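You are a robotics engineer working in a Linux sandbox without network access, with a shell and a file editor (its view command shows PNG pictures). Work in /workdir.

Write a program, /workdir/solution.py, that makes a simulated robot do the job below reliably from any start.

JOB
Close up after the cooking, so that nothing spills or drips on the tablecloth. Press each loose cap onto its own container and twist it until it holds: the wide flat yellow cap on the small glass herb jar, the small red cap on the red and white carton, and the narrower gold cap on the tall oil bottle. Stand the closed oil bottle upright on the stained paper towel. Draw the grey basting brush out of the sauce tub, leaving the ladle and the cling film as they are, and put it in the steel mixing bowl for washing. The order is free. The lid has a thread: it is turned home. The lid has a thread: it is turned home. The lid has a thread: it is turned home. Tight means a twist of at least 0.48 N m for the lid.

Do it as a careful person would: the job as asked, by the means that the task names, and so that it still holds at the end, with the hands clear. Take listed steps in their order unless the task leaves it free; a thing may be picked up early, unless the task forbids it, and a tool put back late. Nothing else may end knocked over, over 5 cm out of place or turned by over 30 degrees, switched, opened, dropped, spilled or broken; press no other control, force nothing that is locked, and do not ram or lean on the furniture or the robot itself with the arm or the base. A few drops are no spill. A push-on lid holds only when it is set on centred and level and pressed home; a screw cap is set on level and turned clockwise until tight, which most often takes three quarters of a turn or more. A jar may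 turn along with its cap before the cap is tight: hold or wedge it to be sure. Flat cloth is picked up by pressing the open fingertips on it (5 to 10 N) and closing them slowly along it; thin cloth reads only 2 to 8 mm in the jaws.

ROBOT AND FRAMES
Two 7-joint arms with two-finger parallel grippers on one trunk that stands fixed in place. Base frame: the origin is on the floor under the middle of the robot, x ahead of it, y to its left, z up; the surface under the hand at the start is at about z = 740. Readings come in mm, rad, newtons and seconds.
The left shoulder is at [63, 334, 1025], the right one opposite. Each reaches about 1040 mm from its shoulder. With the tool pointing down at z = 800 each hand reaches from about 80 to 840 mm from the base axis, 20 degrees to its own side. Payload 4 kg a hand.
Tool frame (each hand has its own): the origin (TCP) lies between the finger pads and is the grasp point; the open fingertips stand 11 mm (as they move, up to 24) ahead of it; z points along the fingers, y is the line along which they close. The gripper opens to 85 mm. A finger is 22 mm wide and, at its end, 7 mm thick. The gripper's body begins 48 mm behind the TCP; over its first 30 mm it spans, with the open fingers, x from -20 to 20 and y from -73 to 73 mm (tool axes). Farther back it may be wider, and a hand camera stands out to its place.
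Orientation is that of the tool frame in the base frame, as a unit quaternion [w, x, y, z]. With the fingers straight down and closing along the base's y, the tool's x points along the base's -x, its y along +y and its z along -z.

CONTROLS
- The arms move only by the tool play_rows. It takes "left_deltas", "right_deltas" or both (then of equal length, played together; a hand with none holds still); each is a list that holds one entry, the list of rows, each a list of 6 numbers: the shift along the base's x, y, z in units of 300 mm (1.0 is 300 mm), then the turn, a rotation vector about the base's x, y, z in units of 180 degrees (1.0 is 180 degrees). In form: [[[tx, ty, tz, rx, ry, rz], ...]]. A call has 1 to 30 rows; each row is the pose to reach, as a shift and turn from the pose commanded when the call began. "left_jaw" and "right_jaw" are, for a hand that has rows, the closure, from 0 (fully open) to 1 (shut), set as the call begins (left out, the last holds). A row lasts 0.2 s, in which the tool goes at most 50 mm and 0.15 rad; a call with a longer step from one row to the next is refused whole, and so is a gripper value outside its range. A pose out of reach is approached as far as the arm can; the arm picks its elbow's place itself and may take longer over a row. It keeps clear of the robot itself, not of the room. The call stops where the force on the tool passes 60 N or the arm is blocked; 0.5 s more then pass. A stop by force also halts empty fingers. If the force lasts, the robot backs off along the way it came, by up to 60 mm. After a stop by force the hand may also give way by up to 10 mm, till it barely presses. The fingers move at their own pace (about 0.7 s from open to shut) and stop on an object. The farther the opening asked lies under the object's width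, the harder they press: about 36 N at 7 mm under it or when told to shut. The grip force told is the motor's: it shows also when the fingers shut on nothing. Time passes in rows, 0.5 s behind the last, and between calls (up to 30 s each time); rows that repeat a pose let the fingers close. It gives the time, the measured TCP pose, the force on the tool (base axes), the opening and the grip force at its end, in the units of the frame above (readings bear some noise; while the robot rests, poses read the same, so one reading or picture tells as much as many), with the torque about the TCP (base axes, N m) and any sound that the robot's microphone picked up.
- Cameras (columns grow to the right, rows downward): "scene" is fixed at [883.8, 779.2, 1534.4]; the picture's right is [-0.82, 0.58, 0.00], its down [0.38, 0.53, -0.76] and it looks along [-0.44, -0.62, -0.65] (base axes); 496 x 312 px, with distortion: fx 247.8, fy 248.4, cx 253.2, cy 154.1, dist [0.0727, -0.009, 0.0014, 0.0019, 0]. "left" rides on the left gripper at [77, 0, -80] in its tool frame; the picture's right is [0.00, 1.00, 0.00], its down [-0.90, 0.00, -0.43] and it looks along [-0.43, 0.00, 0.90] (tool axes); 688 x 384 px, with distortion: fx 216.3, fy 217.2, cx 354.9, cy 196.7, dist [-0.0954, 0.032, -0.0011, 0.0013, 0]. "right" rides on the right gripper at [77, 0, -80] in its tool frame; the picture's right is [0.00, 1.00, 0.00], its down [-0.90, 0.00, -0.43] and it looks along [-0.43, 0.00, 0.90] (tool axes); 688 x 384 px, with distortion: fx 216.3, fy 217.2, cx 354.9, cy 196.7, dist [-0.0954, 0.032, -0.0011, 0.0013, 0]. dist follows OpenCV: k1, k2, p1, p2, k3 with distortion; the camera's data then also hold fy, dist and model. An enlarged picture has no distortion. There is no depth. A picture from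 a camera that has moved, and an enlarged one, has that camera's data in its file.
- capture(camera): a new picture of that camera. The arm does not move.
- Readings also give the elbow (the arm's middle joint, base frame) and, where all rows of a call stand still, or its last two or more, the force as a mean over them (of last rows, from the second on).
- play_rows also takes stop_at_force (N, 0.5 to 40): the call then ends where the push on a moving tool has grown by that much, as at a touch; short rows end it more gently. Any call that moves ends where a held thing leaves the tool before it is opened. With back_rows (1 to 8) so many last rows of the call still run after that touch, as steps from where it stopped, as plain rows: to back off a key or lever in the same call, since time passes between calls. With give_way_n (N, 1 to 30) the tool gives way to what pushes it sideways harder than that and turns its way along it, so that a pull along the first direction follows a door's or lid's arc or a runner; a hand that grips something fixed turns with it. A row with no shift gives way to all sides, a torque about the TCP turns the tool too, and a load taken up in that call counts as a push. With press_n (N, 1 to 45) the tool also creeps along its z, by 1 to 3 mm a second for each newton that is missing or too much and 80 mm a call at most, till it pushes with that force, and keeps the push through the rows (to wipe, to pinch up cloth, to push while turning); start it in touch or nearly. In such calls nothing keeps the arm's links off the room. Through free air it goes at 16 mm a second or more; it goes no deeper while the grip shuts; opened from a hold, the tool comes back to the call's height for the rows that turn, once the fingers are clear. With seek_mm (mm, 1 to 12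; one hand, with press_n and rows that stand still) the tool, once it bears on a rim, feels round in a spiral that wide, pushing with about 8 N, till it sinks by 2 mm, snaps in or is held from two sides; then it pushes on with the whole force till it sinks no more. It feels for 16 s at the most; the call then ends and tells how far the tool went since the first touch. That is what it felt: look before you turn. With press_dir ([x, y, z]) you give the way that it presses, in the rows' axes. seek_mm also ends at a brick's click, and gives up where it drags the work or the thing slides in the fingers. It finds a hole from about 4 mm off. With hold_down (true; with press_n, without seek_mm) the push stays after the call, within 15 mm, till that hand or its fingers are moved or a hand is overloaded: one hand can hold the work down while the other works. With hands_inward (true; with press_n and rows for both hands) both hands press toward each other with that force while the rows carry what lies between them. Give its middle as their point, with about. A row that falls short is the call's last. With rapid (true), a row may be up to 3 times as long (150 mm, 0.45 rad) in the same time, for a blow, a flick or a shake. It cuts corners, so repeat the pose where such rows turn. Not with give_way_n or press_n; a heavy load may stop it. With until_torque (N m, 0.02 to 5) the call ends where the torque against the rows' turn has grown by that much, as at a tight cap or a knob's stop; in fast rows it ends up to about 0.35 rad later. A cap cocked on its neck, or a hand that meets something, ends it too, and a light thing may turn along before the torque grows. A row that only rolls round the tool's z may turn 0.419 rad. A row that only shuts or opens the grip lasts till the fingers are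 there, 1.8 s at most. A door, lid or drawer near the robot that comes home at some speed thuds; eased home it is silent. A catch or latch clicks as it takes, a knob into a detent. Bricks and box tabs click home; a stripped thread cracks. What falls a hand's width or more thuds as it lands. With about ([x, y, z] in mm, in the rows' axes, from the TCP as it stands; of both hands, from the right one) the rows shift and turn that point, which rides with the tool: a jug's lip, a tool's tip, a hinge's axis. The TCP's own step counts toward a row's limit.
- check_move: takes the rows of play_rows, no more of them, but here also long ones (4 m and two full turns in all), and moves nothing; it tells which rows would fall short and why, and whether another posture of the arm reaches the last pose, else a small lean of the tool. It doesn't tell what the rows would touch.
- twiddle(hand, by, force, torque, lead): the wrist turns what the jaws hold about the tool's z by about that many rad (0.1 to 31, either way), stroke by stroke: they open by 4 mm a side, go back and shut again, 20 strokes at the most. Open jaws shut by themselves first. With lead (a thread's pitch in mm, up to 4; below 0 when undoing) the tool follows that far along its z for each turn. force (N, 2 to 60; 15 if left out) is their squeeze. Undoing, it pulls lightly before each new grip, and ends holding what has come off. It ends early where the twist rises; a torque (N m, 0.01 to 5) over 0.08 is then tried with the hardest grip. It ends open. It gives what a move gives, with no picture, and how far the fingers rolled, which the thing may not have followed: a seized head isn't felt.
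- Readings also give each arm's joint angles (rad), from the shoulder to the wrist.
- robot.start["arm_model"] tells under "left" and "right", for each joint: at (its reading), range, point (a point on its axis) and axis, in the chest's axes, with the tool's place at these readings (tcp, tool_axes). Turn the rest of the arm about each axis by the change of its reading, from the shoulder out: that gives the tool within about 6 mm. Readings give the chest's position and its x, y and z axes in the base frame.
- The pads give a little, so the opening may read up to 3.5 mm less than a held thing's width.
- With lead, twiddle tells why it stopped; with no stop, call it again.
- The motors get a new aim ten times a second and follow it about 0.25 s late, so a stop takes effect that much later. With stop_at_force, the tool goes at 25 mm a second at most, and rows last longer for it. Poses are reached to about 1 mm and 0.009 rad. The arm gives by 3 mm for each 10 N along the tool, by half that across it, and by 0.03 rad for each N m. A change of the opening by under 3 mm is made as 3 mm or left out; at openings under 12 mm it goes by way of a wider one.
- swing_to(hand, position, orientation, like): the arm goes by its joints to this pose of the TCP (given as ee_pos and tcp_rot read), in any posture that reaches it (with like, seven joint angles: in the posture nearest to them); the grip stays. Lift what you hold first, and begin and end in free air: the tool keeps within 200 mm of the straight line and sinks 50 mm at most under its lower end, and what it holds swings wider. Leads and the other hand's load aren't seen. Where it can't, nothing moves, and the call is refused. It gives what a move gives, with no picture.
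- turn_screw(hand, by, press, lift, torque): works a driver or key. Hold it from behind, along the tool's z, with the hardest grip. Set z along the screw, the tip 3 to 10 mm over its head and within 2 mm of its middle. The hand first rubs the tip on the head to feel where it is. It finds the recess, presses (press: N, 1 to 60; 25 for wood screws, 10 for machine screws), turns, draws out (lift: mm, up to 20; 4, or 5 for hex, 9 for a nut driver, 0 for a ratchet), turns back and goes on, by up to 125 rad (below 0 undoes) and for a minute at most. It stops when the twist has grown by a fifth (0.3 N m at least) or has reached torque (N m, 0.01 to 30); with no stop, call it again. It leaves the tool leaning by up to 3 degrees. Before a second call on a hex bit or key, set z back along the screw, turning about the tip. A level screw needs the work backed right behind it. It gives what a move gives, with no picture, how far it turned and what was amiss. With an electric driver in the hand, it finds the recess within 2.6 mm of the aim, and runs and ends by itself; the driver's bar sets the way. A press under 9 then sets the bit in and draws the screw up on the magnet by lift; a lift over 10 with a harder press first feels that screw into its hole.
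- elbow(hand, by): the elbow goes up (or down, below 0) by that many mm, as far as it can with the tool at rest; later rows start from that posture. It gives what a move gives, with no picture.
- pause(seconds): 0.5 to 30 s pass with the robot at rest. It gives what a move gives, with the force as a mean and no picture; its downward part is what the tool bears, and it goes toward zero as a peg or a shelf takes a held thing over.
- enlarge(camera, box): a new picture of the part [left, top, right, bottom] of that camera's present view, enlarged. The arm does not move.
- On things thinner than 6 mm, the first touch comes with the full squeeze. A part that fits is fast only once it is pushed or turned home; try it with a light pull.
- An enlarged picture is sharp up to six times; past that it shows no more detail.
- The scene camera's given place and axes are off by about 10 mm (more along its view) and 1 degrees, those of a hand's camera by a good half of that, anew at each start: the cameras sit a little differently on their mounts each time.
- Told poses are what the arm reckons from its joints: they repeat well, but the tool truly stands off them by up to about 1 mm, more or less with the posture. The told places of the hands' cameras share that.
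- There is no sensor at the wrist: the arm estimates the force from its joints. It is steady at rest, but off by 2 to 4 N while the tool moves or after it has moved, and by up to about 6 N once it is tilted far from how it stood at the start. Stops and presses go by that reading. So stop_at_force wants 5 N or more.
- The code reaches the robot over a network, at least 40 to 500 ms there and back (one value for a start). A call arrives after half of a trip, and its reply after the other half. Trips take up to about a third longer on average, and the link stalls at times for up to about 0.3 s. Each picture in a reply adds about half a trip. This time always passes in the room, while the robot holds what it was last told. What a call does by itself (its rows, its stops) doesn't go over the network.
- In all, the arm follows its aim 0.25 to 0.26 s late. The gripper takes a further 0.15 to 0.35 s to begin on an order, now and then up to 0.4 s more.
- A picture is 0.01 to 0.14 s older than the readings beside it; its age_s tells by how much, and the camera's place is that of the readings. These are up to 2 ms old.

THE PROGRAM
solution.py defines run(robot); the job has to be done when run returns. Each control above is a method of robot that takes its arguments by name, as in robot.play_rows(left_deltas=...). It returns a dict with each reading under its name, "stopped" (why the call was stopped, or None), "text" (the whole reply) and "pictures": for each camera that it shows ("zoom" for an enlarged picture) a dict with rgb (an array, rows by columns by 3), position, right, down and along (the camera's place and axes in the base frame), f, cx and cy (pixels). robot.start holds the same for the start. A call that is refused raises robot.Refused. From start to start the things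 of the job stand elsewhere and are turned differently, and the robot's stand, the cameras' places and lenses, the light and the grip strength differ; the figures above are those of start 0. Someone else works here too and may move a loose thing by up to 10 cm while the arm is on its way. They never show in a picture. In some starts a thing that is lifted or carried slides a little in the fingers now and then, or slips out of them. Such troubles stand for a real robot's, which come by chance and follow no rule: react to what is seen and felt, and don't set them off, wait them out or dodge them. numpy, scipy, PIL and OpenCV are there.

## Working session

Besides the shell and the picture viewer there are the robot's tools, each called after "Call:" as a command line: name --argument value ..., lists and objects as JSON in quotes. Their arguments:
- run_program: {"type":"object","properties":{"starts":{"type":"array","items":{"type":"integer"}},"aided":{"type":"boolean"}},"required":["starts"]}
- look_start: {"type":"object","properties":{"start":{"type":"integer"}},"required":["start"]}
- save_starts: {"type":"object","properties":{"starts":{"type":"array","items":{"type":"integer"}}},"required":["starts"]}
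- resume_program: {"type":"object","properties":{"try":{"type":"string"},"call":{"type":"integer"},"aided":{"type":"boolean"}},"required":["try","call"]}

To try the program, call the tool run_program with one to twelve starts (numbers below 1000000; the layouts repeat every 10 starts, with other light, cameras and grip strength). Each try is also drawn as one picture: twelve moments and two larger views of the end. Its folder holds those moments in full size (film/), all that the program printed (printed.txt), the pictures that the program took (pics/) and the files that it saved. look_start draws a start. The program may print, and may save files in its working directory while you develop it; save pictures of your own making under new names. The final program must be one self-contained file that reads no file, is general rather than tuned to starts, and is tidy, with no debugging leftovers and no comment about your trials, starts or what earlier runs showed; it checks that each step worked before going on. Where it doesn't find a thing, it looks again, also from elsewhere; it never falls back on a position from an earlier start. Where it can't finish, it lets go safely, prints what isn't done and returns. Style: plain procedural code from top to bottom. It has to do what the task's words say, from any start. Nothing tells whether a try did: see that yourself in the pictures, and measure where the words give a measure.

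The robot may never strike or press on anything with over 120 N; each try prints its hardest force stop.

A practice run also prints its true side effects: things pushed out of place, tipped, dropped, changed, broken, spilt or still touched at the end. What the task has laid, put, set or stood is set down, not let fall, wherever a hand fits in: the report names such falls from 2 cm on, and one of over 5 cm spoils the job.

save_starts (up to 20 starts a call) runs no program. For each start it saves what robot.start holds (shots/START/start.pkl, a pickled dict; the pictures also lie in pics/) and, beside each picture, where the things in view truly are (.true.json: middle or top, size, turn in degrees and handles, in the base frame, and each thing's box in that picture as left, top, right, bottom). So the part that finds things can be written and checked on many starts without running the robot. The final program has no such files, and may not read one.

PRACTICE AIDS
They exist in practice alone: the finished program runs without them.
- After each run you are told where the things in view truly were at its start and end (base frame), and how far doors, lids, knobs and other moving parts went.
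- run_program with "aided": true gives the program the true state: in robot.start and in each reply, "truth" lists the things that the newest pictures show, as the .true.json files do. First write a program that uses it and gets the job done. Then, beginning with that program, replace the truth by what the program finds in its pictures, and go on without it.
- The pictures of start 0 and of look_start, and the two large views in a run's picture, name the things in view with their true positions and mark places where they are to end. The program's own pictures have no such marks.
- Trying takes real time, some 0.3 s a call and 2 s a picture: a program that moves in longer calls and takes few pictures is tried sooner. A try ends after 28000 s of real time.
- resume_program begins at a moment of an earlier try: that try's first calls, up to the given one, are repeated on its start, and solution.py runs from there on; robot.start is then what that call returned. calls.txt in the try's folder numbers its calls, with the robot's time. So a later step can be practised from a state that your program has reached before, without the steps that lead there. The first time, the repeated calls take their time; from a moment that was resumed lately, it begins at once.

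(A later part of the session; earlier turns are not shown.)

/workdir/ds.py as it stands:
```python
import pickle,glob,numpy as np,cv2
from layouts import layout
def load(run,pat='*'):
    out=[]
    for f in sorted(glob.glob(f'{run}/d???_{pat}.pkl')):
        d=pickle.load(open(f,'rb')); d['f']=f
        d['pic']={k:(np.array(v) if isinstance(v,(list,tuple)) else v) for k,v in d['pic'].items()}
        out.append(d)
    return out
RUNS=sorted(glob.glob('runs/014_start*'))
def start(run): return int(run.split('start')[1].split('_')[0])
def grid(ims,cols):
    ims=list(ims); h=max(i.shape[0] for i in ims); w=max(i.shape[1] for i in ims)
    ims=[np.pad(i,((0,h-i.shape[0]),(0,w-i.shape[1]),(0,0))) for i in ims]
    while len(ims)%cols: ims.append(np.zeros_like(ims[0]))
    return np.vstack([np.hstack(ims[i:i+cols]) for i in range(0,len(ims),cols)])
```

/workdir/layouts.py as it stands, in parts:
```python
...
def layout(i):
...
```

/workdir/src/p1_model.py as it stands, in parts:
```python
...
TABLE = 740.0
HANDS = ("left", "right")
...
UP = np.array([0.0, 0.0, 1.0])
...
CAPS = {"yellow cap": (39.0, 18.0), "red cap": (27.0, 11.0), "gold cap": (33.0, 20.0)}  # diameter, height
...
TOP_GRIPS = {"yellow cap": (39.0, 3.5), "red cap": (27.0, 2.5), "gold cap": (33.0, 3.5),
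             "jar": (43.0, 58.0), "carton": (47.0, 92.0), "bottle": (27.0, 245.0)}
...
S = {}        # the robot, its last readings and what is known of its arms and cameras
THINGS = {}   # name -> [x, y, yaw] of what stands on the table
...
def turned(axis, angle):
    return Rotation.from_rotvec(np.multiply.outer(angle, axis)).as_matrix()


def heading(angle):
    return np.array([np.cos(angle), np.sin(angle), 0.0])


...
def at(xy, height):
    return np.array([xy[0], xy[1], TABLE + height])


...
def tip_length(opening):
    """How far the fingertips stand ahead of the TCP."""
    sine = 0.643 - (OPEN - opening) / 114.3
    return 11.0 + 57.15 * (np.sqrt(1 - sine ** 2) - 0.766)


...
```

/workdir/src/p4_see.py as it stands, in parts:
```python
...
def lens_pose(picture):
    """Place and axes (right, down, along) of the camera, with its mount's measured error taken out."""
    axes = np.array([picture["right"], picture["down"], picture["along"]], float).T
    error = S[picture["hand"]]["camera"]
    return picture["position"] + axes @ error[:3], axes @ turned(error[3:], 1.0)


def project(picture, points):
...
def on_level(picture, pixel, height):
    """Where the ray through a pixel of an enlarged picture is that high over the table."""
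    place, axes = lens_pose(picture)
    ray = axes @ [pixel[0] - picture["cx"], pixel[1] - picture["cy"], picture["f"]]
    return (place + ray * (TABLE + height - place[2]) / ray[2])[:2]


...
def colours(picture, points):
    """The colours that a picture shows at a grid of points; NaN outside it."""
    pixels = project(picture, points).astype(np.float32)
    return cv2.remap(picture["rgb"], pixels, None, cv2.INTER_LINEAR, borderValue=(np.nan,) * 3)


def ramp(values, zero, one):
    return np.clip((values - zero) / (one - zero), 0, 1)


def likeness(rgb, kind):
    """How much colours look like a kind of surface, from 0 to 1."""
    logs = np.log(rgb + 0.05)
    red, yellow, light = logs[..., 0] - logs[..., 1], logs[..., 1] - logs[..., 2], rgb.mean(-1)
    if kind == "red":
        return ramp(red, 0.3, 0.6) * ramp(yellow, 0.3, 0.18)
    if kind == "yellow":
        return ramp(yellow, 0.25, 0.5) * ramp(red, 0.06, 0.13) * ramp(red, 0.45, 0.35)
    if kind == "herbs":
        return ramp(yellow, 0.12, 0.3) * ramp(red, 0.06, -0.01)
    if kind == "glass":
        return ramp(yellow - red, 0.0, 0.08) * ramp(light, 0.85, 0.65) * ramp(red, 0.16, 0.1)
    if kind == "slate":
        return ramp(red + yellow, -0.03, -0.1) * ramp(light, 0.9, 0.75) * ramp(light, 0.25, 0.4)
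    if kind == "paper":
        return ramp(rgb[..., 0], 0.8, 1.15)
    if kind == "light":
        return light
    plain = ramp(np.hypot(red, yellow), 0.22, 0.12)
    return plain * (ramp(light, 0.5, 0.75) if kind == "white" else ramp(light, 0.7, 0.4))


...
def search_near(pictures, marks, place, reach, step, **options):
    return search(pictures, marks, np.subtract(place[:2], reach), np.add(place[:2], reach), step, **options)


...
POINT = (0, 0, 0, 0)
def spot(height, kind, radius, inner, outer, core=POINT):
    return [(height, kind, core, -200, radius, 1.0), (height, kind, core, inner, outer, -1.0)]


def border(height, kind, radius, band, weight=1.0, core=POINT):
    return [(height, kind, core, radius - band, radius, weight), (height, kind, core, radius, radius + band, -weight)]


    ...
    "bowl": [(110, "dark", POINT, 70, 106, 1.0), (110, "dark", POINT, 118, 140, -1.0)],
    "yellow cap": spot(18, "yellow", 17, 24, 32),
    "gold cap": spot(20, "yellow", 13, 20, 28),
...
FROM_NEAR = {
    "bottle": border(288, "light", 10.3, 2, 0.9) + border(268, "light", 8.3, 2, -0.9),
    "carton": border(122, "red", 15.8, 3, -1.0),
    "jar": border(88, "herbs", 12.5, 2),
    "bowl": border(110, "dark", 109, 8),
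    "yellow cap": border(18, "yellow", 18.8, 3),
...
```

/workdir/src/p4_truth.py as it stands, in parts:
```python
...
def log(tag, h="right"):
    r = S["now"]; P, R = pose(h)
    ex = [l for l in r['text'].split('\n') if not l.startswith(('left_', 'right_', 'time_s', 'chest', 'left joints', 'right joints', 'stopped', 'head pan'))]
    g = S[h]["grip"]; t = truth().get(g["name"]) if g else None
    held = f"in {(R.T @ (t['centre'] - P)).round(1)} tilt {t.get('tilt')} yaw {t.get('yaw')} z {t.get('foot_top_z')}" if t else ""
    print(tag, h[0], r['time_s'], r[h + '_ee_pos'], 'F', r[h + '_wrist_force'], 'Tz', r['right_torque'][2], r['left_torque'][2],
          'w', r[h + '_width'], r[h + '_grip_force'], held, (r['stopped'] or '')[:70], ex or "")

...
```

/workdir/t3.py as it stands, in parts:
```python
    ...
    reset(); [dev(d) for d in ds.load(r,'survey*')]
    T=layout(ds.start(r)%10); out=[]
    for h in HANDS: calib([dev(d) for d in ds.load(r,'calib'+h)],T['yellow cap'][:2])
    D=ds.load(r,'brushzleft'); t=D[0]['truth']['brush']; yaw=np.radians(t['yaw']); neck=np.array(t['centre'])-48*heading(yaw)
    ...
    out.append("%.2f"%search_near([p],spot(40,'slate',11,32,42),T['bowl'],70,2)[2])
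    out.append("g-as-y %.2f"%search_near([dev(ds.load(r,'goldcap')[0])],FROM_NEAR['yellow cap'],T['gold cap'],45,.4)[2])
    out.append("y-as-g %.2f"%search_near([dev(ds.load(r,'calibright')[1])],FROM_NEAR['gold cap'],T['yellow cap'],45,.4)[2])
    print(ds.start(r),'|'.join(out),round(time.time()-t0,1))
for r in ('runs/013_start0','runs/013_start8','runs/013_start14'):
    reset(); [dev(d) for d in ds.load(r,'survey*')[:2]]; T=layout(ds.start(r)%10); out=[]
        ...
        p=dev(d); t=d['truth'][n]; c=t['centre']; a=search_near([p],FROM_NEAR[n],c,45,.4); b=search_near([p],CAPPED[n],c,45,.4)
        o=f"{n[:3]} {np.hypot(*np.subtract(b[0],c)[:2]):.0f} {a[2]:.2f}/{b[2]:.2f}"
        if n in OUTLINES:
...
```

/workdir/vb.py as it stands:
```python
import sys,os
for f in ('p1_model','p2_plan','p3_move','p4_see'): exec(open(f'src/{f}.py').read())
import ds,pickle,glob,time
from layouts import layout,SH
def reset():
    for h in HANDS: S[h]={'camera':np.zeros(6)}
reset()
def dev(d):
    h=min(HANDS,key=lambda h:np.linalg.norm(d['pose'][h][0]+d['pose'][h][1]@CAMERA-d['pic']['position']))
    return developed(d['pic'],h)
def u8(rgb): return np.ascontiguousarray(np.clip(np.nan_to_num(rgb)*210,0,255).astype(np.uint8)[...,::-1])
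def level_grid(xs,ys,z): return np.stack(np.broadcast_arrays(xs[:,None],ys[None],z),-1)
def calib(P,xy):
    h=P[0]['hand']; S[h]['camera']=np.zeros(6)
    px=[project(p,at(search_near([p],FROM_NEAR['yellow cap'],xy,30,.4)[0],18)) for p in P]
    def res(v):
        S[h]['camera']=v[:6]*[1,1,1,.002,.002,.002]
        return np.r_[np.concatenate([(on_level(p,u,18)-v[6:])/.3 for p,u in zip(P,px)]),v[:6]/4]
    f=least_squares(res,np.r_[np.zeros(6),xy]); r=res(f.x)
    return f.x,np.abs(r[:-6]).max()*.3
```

```bash
cd /workdir && cat >> src/p4_see.py <<'E'


def hide(pictures, shapes):
    """Blank out upright prisms, so that neither they nor what they cover count any longer."""
    angles = np.linspace(0, 2 * np.pi, 16, endpoint=False) + 0.01
    circle = np.c_[np.cos(angles), np.sin(angles)]
    for picture in pictures:
        for x, y, yaw, long, wide, corner, height in shapes:
            plan = np.sign(circle) * (long - corner, wide - corner) + circle * (corner + 4)
            plan = plan @ turned(UP, yaw)[:2, :2].T + (x, y)
            corners = project(picture, [at(point, z) for point in plan for z in (0, height)])
            cv2.fillConvexPoly(picture["rgb"], cv2.convexHull(corners.astype(np.int32)), (np.nan,) * 3)


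def fit_camera(hand, pictures):
    """Find how a hand camera sits on its mount from pictures of the yellow cap; returns the misfit in mm."""
    height, radius = CAPS["yellow cap"][1], 19.13
    angles, radii = np.linspace(0, 2 * np.pi, 90), np.arange(0.05, 26, 0.1)
    spokes = np.array([heading(angle) for angle in angles])[:, None] * radii[:, None]
    S[hand]["camera"], sights = np.zeros(6), []
    for picture in pictures:
        middle = at(search_near([picture], FROM_NEAR["yellow cap"], THINGS["yellow cap"], 35, 0.4)[0], height)
        seen = 0.1 * np.median(np.nansum(likeness(colours(picture, middle + spokes), "yellow"), axis=1))
        sights.append((project(picture, middle), seen / (picture["position"][2] - middle[2])))

    def misfits(values):
        S[hand]["camera"] = values[:6] * (1, 1, 1, 0.002, 0.002, 0.002)
        rows = [(*(on_level(picture, pixel, height) - values[6:]),
                 3 * (size * (lens_pose(picture)[0][2] - TABLE - height) - radius))
                for picture, (pixel, size) in zip(pictures, sights)]
        return np.r_[np.ravel(rows), values[:6] / 20]

    best = least_squares(misfits, np.r_[np.zeros(6), THINGS["yellow cap"][:2]]).x
    return np.abs(misfits(best)[:-6]).max()
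E
python3 - <<'E'
s=open('vb.py').read()
s=s[:s.index('def calib')]+'''def calib(P,xy):
    THINGS['yellow cap']=list(xy); return fit_camera(P[0]['hand'],P)
'''
open('vb.py','w').write(s)
s=open('t3.py').read()
s=s.replace("for h in HANDS: calib([dev(d) for d in ds.load(r,'calib'+h)],T['yellow cap'][:2])","out.append('%.2f %.2f'%tuple(calib([dev(d) for d in ds.load(r,'calib'+h)],T['yellow cap'][:2]) for h in HANDS))")
s=s.replace("T=layout(ds.start(r)%10); out=[]\n    D=ds.load(r,'brushzright')","T=layout(ds.start(r)%10); out=['%.2f'%calib([dev(d) for d in ds.load(r,'calib')],T['yellow cap'][:2])]\n    D=ds.load(r,'brushzright')")
s=s.replace("np.subtract(b[0],c)[:2]):.0f}","np.subtract(max(a,b,key=lambda v:v[2])[0],c)[:2]):.1f}")
s=s.replace('''    out.append("g-as-y''','''    out.append("gold %.2f red %.2f"%tuple(search_near([dev(ds.load(r,n.replace(' ',''))[0])],FROM_NEAR[n],T[n],45,.4)[2] for n in ('gold cap','red cap')))
    out.append("g-as-y''')
open('t3.py','w').write(s)
s=open('src/p4_see.py').read()
s=s.replace('''"carton": border(122, "red", 15.8, 3, -1.0),''','''"carton": [(122, "red", POINT, 11, 15.8, -1.0), (122, "red", POINT, 15.8, 19, 1.0)],''')
open('src/p4_see.py','w').write(s)
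E
export OMP_NUM_THREADS=1; python3 t3.py
```

```text
20 0.10 0.13|brush [0.  1.2] 1 106.0 0.69 t0.5|jar 0.8 0.76/0.03|car 0.7 0.74/0.30 y0 0.73|bot 1.2 0.89/0.12 y-0 0.46|bowl [2. 1.] 0.77|0.00|gold 0.93 red 0.93|g-as-y 0.31|y-as-g 0.35 0.4
21 0.18 0.23|brush [-1.4  2.2] 1 104.5 0.73 t0.5|jar 0.7 0.76/0.17|car 1.4 0.74/0.30 y0 0.74|bot 0.2 0.86/0.13 y1 0.47|bowl [ 1. -0.] 0.75|0.00|gold 0.93 red 0.92|g-as-y 0.31|y-as-g 0.34 0.4
22 0.16 0.26|brush [-1.1  2.2] 1 106.0 0.71 t0.5|jar 1.0 0.76/0.16|car 0.9 0.77/0.30 y1 0.75|bot 0.9 0.47/0.13 y-0 0.44|bowl [2. 0.] 0.69|0.00|gold 0.92 red 0.93|g-as-y 0.32|y-as-g 0.35 0.4
23 0.14 0.18|brush [-0.9  1.5] 1 104.5 0.73 t0.5|jar 0.8 0.72/0.05|car 0.8 0.76/0.30 y0 0.76|bot 0.6 0.93/0.00 y-1 0.40|bowl [2. 0.] 0.74|0.00|gold 0.93 red 0.93|g-as-y 0.31|y-as-g 0.35 0.4
24 0.13 0.16|brush [-0.2  1.1] 1 106.0 0.70 t0.5|jar 0.5 0.78/0.03|car 0.8 0.74/0.31 y-0 0.72|bot 0.3 0.91/0.12 y2 0.45|bowl [2. 0.] 0.71|0.00|gold 0.94 red 0.92|g-as-y 0.31|y-as-g 0.35 0.7
25 0.14 0.06|brush [-1.5  1.8] 1 104.5 0.70 t0.5|jar 0.9 0.82/0.07|car 0.6 0.73/0.30 y0 0.75|bot 0.7 0.90/0.14 y0 0.45|bowl [2. 1.] 0.66|0.00|gold 0.93 red 0.92|g-as-y 0.31|y-as-g 0.35 0.4
26 0.16 0.20|brush [-1.8  1.5] 1 104.5 0.71 t0.5|jar 0.3 0.79/0.00|car 0.4 0.77/0.31 y0 0.75|bot 0.5 1.08/0.12 y1 0.48|bowl [1. 1.] 0.77|0.00|gold 0.87 red 0.93|g-as-y 0.32|y-as-g 0.35 0.4
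27 0.20 0.21|brush [-0.8  2.4] 1 104.5 0.68 t0.5|jar 0.3 0.80/0.00|car 0.5 0.73/0.31 y0 0.74|bot 0.8 0.80/0.12 y-1 0.49|bowl [2. 1.] 0.80|0.00|gold 0.93 red 0.93|g-as-y 0.31|y-as-g 0.34 0.4
28 0.22 0.19|brush [-1.2  3. ] 1 107.5 0.70 t0.5|jar 0.5 0.74/0.15|car 0.6 0.75/0.30 y2 0.75|bot 0.9 0.88/0.12 y1 0.43|bowl [1. 0.] 0.75|0.00|gold 0.93 red 0.93|g-as-y 0.31|y-as-g 0.35 0.4
29 0.21 0.28|brush [-0.4  2.1] 1 106.0 0.71 t0.5|jar 0.7 0.77/0.16|car 1.1 0.74/0.31 y0 0.73|bot 0.5 0.87/0.12 y1 0.48|bowl [2. 1.] 0.73|0.00|gold 0.94 red 0.92|g-as-y 0.31|y-as-g 0.35 0.4
31 0.22 0.20|brush [-0.5  2.7] 1 106.0 0.72 t0.5|jar 0.5 0.73/0.17|car 0.8 0.78/0.31 y0 0.75|bot 0.9 0.74/0.13 y1 0.49|bowl [0. 1.] 0.71|0.00|gold 0.93 red 0.92|g-as-y 0.31|y-as-g 0.35 0.4
33 0.23 0.26|brush [-1.8  1.3] 1 104.5 0.70 t0.5|jar 1.3 0.78/0.05|car 1.2 0.74/0.30 y0 0.75|bot 0.8 0.97/0.01 y-1 0.39|bowl [ 2. -0.] 0.76|0.00|gold 0.94 red 0.93|g-as-y 0.31|y-as-g 0.35 0.4
0.15|brush [1.2 3.2] 1 15.0 0.72|inbowl 1.00 bowl 0.68|jar 0.5 0.74/0.05|jar 0.2 0.01/0.94|car 0.7 0.77/0.31 y0 0.75|car 0.8 0.17/0.99 y-1 0.77|bot 1.1 0.85/0.12 y-0 0.51|bot 1.6 0.73/0.01 y-0 0.57|bot 0.4 0.83/0.01 y-0 0.56|bot 0.6 0.29/0.95 y1 0.39|bot 3.2 0.18/0.57 y-9 0.27
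0.15|brush [-0.3  2. ] 1 16.5 0.71|inbowl 1.00 bowl 0.80|jar 0.2 0.75/0.14|jar 0.4 0.01/0.93|car 0.4 0.77/0.31 y-1 0.74|car 0.4 0.20/0.99 y-1 0.76|bot 1.0 0.83/0.04 y-1 0.44|bot 0.8 0.22/0.92 y2 0.30|bot 7.1 0.16/0.83 y-0 0.47
0.13|brush [-1.1  3.5] 1 16.5 0.70|inbowl 0.99 bowl 0.72|jar 1.2 0.79/0.03|jar 1.0 0.01/0.94|car 1.2 0.76/0.30 y-0 0.72|car 1.5 0.75/0.31 y-0 0.72|car 1.5 0.75/0.31 y-0 0.71|car 0.9 0.17/0.99 y1 0.74|car 1.0 0.16/0.99 y-1 0.71|car 0.8 0.16/0.98 y-0 0.72|bot 1.2 0.86/0.12 y-0 0.47|bot 0.7 0.87/0.12 y-0 0.48|bot 1.1 0.83/0.01 y2 0.49|bot 0.8 0.22/0.93 y3 0.30|bot 7.0 0.19/0.92 y2 0.58
```

```bash
cd /workdir && python3 - <<'E'
s=open('src/p4_see.py').read()
s=s.replace('''    if kind == "herbs":''','''    if kind == "lemon":
        return ramp(yellow, 0.5, 1.0) * ramp(red, 0.06, 0.13) * ramp(red, 0.45, 0.35)
    if kind == "herbs":''')
s=s.replace('''"yellow cap": spot(18, "yellow", 17, 24, 32)''','''"yellow cap": spot(18, "lemon", 17, 24, 32)''')
s=s.replace('''        return light
''','''        return rgb.max(-1)
''')
open('src/p4_see.py','w').write(s)
E
cat > t4.py <<'E'
from vb import *
def profile(p,cap,P,R):
    d,h=CAPS[cap]; foot=tip_length(d)+TOP_GRIPS[cap][1]
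    a,b=np.array([d/2,0,foot]),np.array([-d/2,0,foot-h]); L=np.linalg.norm(b-a); u=(b-a)/L
    t=np.r_[np.arange(-6,6.1,1),L+np.arange(-6,6.1,1)]
    pts=a+t[None,:,None]*u+np.linspace(-2,2,5)[:,None,None]*[0,1,0]
    c=np.nanmean(colours(p,P+pts@R.T),0); l=np.log(c+.01)
    tint=(l[:,0]-l[:,1]) if cap=='red cap' else l[:,1]-l[:,2]
    f=lambda v:''.join('%d'%np.clip(np.nan_to_num(x)*10,0,9) for x in v)
    return f(tint[:13])+' '+f(tint[13:])+'   '+f(c.mean(1)[:13])+' '+f(c.mean(1)[13:])
for r in ('runs/013_start0','runs/013_start8','runs/013_start14'):
    reset(); [dev(d) for d in ds.load(r,'survey*')[:2]]; T=layout(ds.start(r)%10); calib([dev(d) for d in ds.load(r,'calib')],T['yellow cap'][:2])
    for cap in CAPS:
        for d in ds.load(r,'held'+cap.replace(' ','')): print(cap[:3],profile(dev(d),cap,*d['pose']['right']))
E
python3 t4.py; python3 t3.py | cut -c1-200 | sed -n '3p;7p;11p'
```

```text
yel 0000000006878 9999999970000   7777665565555 5555555568888
yel 0000000059999 8999999800000   9999999987777 6666666778999
yel 5033343399999 8888898700000   3845444466666 5555555699999
red 0000000008978 7777889720000   5566666663333 3333332367777
red 0000000199999 7777787300000   4443444433333 3333333577666
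red 9950000099999 6777787400000   2336666533333 3333333588888
gol 0000000000166 8999999980000   5566656555666 3332222238999
gol 0000000089677 7777777700000   9999999923544 6666665599999
gol 0000000058667 7777778910000   6666662255544 6665543243344
yel 0000000007877 8888899830000   7777765555545 5555555578888
yel 0000000019999 9999999830000   4444444445555 5555555552222
yel 4655444438999 8889999830000   3333333345555 5555555584444
red 0000000004866 7777788720000   5455655554333 3333333357777
red 0000000009999 6667777611111   9999998883333 3333333399999
red 9971000029999 6677787600000   2236666553333 3333333499999
gol 0000000000366 7888999900000   7777766665766 5443222299999
gol 2222222299698 7777777500000   9999999923322 6666666799999
gol 0111110078888 7777789700000   7777732444434 6655443366555
yel 0000000009888 9999999960000   7777665555555 5555555568888
yel 0000000009999 9999999910000   9999999995555 4444444589999
yel 4776675437999 9999999970000   3233323336555 5555555569999
red 0000000067678 7788886000000   5566666533333 3333333777888
red 0000000099999 7888986000000   9999999933333 3333333999999
red 9910000299999 7778987420000   2266655522222 2222223468999
gol 0000000002777 8999999000000   7777776657655 5443212899999
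gol 0000000898999 7777775000000   9999999222221 7777777999999
gol 0000010696678 7777888000000   3277526436555 6665443655554
22 0.16 0.26|brush [-1.1  2.2] 1 106.0 0.71 t0.5|jar 1.0 0.76/0.16|car 0.9 0.77/0.30 y1 0.75|bot 0.9 0.59/0.13 y-0 0.45|bowl [2. 0.] 0.69|0.00|gold 0.92 red 0.93|g-as-y 0.32|y-as-g 0.35 0.5
26 0.16 0.20|brush [-1.8  1.5] 1 104.5 0.71 t0.5|jar 0.3 0.79/0.00|car 0.4 0.77/0.31 y0 0.75|bot 0.5 1.07/0.12 y1 0.48|bowl [1. 1.] 0.77|0.00|gold 0.87 red 0.93|g-as-y 0.32|y-as-g 0.35 0.4
31 0.22 0.20|brush [-0.5  2.7] 1 106.0 0.72 t0.5|jar 0.5 0.73/0.17|car 0.8 0.78/0.31 y0 0.75|bot 1.0 0.76/0.13 y1 0.49|bowl [0. 1.] 0.71|0.00|gold 0.93 red 0.92|g-as-y 0.31|y-as-g 0.35 0.5
```

```bash
cd /workdir && grep -E "^(twist|touch|press|seek|held|over)" runs/013_start8/printed.txt | sed -E 's/in \[.*tilt/tilt/' | cut -c1-190 | head -70
```

```text
over l 87.0 [360.0, 298.9, 912.8] F [-0.1, 0.8, 0.6] Tz -0.21 0.1 w 29.0 43.0 tilt 3 yaw -43.0 z [873.0, 902.0]  
over r 136.6 [395.5, -495.6, 968.0] F [-0.9, -0.1, -0.5] Tz 0.2 0.08 w 28.3 42.8 tilt 33 yaw -60.0 z [891.0, 1054.0]  
over r 182.8 [318.8, -84.7, 869.3] F [-0.6, 0.5, -1.0] Tz -0.28 0.09 w 38.8 42.5 tilt 0 yaw -54.0 z [843.0, 861.0]  
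touch 11.3 r 185.7 [319.1, -84.2, 854.9] F [0.3, -0.4, -0.3] Tz -0.07 0.09 w 38.8 43.0 tilt 0 yaw -54.0 z [828.0, 847.0] stopped in row 10 (right hand): the force on the tool changed by as m
held r 215.3 [318.9, -83.4, 854.9] F [0.6, -0.6, -0.3] Tz -0.07 -0.11 w 38.8 42.3 tilt 0 yaw -54.0 z [828.0, 847.0]  
press 11.4 r 217.5 [319.1, -83.4, 854.8] F [-1.5, -2.3, 9.3] Tz -0.06 -0.1 w 38.8 42.8 tilt 0 yaw -54.0 z [828.0, 847.0]  
twist 1.05 depth 12.0 felt 0.08 r 221.3 [318.9, -83.4, 854.2] F [-1.1, -2.9, 8.7] Tz 0.01 -0.18 w 38.8 42.4 tilt 0 yaw -114.0 z [828.0, 846.0]  
twist 2.10 depth 15.6 felt 0.07 r 230.1 [318.7, -84.0, 850.6] F [-0.7, 2.4, -0.1] Tz -0.1 -0.21 w 38.8 42.7 tilt 0 yaw -174.0 z [827.0, 845.0]  
twist 3.15 depth 15.6 felt 0.05 r 239.1 [318.8, -83.5, 850.6] F [-1.4, 0.5, 0.0] Tz 0.0 -0.23 w 38.8 42.0 tilt 0 yaw 126.0 z [826.0, 845.0]  
twist 4.19 depth 15.8 felt 0.06 r 247.0 [318.7, -83.3, 850.4] F [-0.6, 0.3, -0.5] Tz -0.06 -0.24 w 38.8 42.9 tilt 0 yaw 66.0 z [826.0, 844.0]  
twist 4.47 depth 15.2 felt -0.32 r 254.2 [318.9, -83.8, 851.0] F [-1.2, 1.4, -0.9] Tz -0.56 0.1 w 38.8 42.2 tilt 0 yaw 50.0 z [826.0, 844.0] stopped in row 4 (right hand): the torque grew by
twist 4.50 depth 15.1 felt 0.43 r 255.4 [318.0, -84.4, 851.1] F [-2.3, 0.4, -0.4] Tz 0.28 -0.65 w 38.8 42.1 tilt 0 yaw 48.0 z [826.0, 844.0]  
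twist 4.55 depth 15.1 felt 0.68 r 256.7 [318.0, -84.1, 851.1] F [-2.3, 0.0, -0.2] Tz 0.59 -0.9 w 38.8 42.3 tilt 0 yaw 45.0 z [826.0, 844.0]  
twist 4.61 depth 15.2 felt 0.81 r 258.1 [317.9, -84.4, 851.0] F [-2.5, 1.3, -0.9] Tz 0.64 -1.03 w 38.8 42.2 tilt 0 yaw 42.0 z [826.0, 844.0]  
over r 322.1 [460.3, -90.0, 902.8] F [0.2, -0.8, -0.4] Tz -0.09 -0.09 w 27.3 42.6 tilt 1 yaw 117.0 z [876.0, 887.0]  
touch 4.4 r 324.4 [459.3, -90.2, 894.9] F [-1.2, -0.4, -0.5] Tz -0.05 -0.08 w 27.3 42.5 tilt 0 yaw 116.0 z [869.0, 880.0] stopped in row 8 (right hand): the force on the tool changed by as m
held r 341.9 [459.7, -90.3, 894.8] F [0.1, -0.9, -1.4] Tz -0.07 -0.13 w 27.3 42.5 tilt 0 yaw 116.0 z [868.0, 880.0]  
press 4.3 r 344.1 [459.8, -90.2, 895.0] F [-2.6, -2.7, 10.0] Tz -0.07 -0.13 w 27.3 42.6 tilt 0 yaw 116.0 z [868.0, 880.0]  
twist 1.05 depth 5.1 felt 0.03 r 347.2 [459.6, -90.2, 894.2] F [-2.3, -2.1, 10.8] Tz 0.09 -0.16 w 27.3 42.7 tilt 0 yaw 56.0 z [868.0, 879.0]  
twist 2.24 depth 11.3 felt 0.08 r 356.8 [460.1, -90.3, 888.0] F [-0.2, -1.0, -0.9] Tz -0.1 -0.16 w 27.3 42.9 tilt 0 yaw -12.0 z [867.0, 878.0]  
twist 3.44 depth 11.4 felt -0.01 r 365.8 [460.3, -89.9, 887.9] F [1.7, 0.3, -0.8] Tz -0.09 -0.13 w 27.3 43.1 tilt 0 yaw -80.0 z [866.0, 877.0]  
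twist 4.43 depth 11.2 felt -0.14 r 374.7 [460.1, -89.9, 888.1] F [0.5, -0.6, -1.1] Tz -0.35 0.05 w 26.9 42.1 tilt 0 yaw -137.0 z [866.0, 877.0] stopped in row 12 (right hand): the torque gre
twist 4.48 depth 11.2 felt 0.23 r 376.0 [460.1, -89.9, 888.1] F [-0.1, -1.0, -0.9] Tz 0.06 -0.32 w 26.9 42.9 tilt 0 yaw -140.0 z [866.0, 877.0]  
twist 4.53 depth 11.3 felt 0.30 r 377.3 [460.1, -89.9, 888.0] F [-1.0, -2.1, -0.7] Tz 0.31 -0.39 w 26.9 43.4 tilt 0 yaw -143.0 z [866.0, 877.0]  
twist 4.59 depth 11.3 felt 0.37 r 378.6 [460.1, -90.0, 888.0] F [-1.0, -0.1, -0.4] Tz 0.28 -0.46 w 26.9 42.3 tilt 0 yaw -146.0 z [866.0, 877.0]  
twist 4.64 depth 11.4 felt 0.61 r 384.7 [459.5, -90.4, 887.9] F [-1.0, 0.2, 0.6] Tz 0.39 -0.72 w 27.3 42.9 tilt 0 yaw -148.0 z [866.0, 877.0]  
twist 4.69 depth 11.4 felt 0.69 r 385.9 [459.6, -90.3, 887.9] F [-2.8, 0.6, -0.1] Tz 0.28 -0.8 w 27.3 42.7 tilt 0 yaw -151.0 z [866.0, 877.0]  
twist 4.75 depth 11.4 felt 0.72 r 387.2 [459.9, -90.2, 887.9] F [-4.1, -1.4, 0.2] Tz 0.43 -0.83 w 27.3 42.6 tilt 0 yaw -154.0 z [866.0, 877.0]  
twist 4.81 depth 11.5 felt 0.75 r 388.5 [459.4, -90.0, 887.8] F [-2.8, -0.4, 0.1] Tz 0.65 -0.86 w 27.3 42.0 tilt 0 yaw -157.0 z [865.0, 877.0]  
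twist 4.87 depth 11.5 felt 0.81 r 389.8 [459.7, -90.1, 887.8] F [-3.6, -2.2, 0.2] Tz 0.7 -0.92 w 27.3 42.3 tilt 0 yaw -158.0 z [866.0, 877.0]  
over r 453.9 [435.5, -233.0, 1057.6] F [-1.9, -0.4, -1.1] Tz -0.11 0.14 w 32.5 43.3 tilt 0 yaw -6.0 z [1031.0, 1051.0]  
touch 13.3 r 457.2 [433.2, -232.9, 1041.6] F [-2.4, 0.3, -0.3] Tz -0.14 0.12 w 32.5 42.6 tilt 0 yaw -7.0 z [1014.0, 1035.0] stopped in row 11 (right hand): the force on the tool changed by a
held r 478.1 [434.7, -233.1, 1041.2] F [-2.0, 0.3, -0.4] Tz -0.02 -0.03 w 32.5 42.5 tilt 0 yaw -4.0 z [1015.0, 1035.0]  
press 13.8 r 480.3 [434.7, -233.0, 1041.1] F [-2.6, 0.0, 9.1] Tz -0.02 0.0 w 32.5 42.6 tilt 0 yaw -3.0 z [1015.0, 1035.0]  
twist 2.40 depth 15.4 felt -0.01 r 486.0 [434.6, -231.8, 1039.5] F [-2.4, 1.1, 5.4] Tz -0.15 0.01 w 32.5 42.8 tilt 0 yaw -141.0 z [1013.0, 1033.0]  
twist 4.46 depth 20.3 felt -0.19 r 497.6 [434.3, -233.0, 1034.6] F [-0.9, 1.2, -0.2] Tz -0.31 0.26 w 32.5 42.9 tilt 0 yaw 101.0 z [1012.0, 1032.0] stopped in row 22 (right hand): the torque 
twist 4.49 depth 20.4 felt 0.45 r 498.9 [434.3, -232.5, 1034.5] F [-0.5, 0.6, -0.4] Tz 0.38 -0.38 w 32.5 43.0 tilt 0 yaw 99.0 z [1012.0, 1032.0]  
twist 4.55 depth 20.2 felt 0.57 r 500.2 [433.7, -232.5, 1034.7] F [-1.0, 0.4, -0.3] Tz 0.42 -0.5 w 32.5 43.0 tilt 0 yaw 96.0 z [1012.0, 1032.0]  
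twist 4.61 depth 20.3 felt 0.58 r 501.6 [433.9, -232.3, 1034.6] F [-2.6, 0.0, -0.3] Tz 0.43 -0.51 w 32.5 42.6 tilt 0 yaw 93.0 z [1012.0, 1032.0]  
twist 4.67 depth 20.2 felt 0.61 r 502.9 [433.8, -232.8, 1034.7] F [-1.9, 0.5, 0.5] Tz 0.63 -0.54 w 32.5 43.1 tilt 0 yaw 90.0 z [1012.0, 1032.0]  
twist 4.73 depth 20.3 felt 0.66 r 504.2 [433.7, -232.6, 1034.6] F [-2.0, 0.8, 0.6] Tz 0.65 -0.59 w 32.5 42.9 tilt 0 yaw 87.0 z [1012.0, 1032.0]  
twist 4.76 depth 19.8 felt 0.70 r 511.1 [434.5, -232.2, 1035.1] F [-0.6, -1.3, -0.3] Tz 0.66 -0.79 w 32.5 42.6 tilt 0 yaw 86.0 z [1012.0, 1032.0]  
twist 4.82 depth 19.8 felt 0.64 r 512.5 [434.9, -232.4, 1035.1] F [-1.1, -0.5, -0.2] Tz 0.82 -0.73 w 32.5 42.8 tilt 0 yaw 83.0 z [1011.0, 1032.0]  
twist 4.88 depth 19.8 felt 0.71 r 513.8 [434.3, -232.4, 1035.1] F [-1.3, -0.9, -0.1] Tz 0.9 -0.8 w 32.5 42.3 tilt 0 yaw 82.0 z [1012.0, 1032.0]  
twist 4.94 depth 19.8 felt 0.72 r 515.0 [434.6, -232.2, 1035.1] F [-1.4, 0.0, -0.6] Tz 0.69 -0.81 w 32.5 42.8 tilt 0 yaw 82.0 z [1012.0, 1032.0]  
twist 5.00 depth 19.9 felt 0.67 r 516.3 [434.7, -231.8, 1035.0] F [-0.9, 0.5, -0.8] Tz 0.67 -0.76 w 32.5 42.5 tilt 0 yaw 82.0 z [1011.0, 1032.0]  
twist 5.06 depth 20.0 felt 0.53 r 517.6 [434.8, -232.2, 1034.9] F [-0.5, 0.5, -0.2] Tz 0.42 -0.62 w 32.5 42.5 tilt 0 yaw 82.0 z [1012.0, 1032.0]  
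twist 5.12 depth 20.1 felt 0.46 r 518.8 [434.7, -232.5, 1034.8] F [-0.4, 1.0, -0.7] Tz 0.56 -0.55 w 31.8 42.6 tilt 0 yaw 82.0 z [1012.0, 1032.0]  
twist 5.18 depth 20.0 felt 0.52 r 520.1 [434.7, -232.3, 1034.9] F [-0.7, 0.7, -0.9] Tz 0.73 -0.61 w 31.8 42.7 tilt 0 yaw 82.0 z [1011.0, 1032.0]  
```

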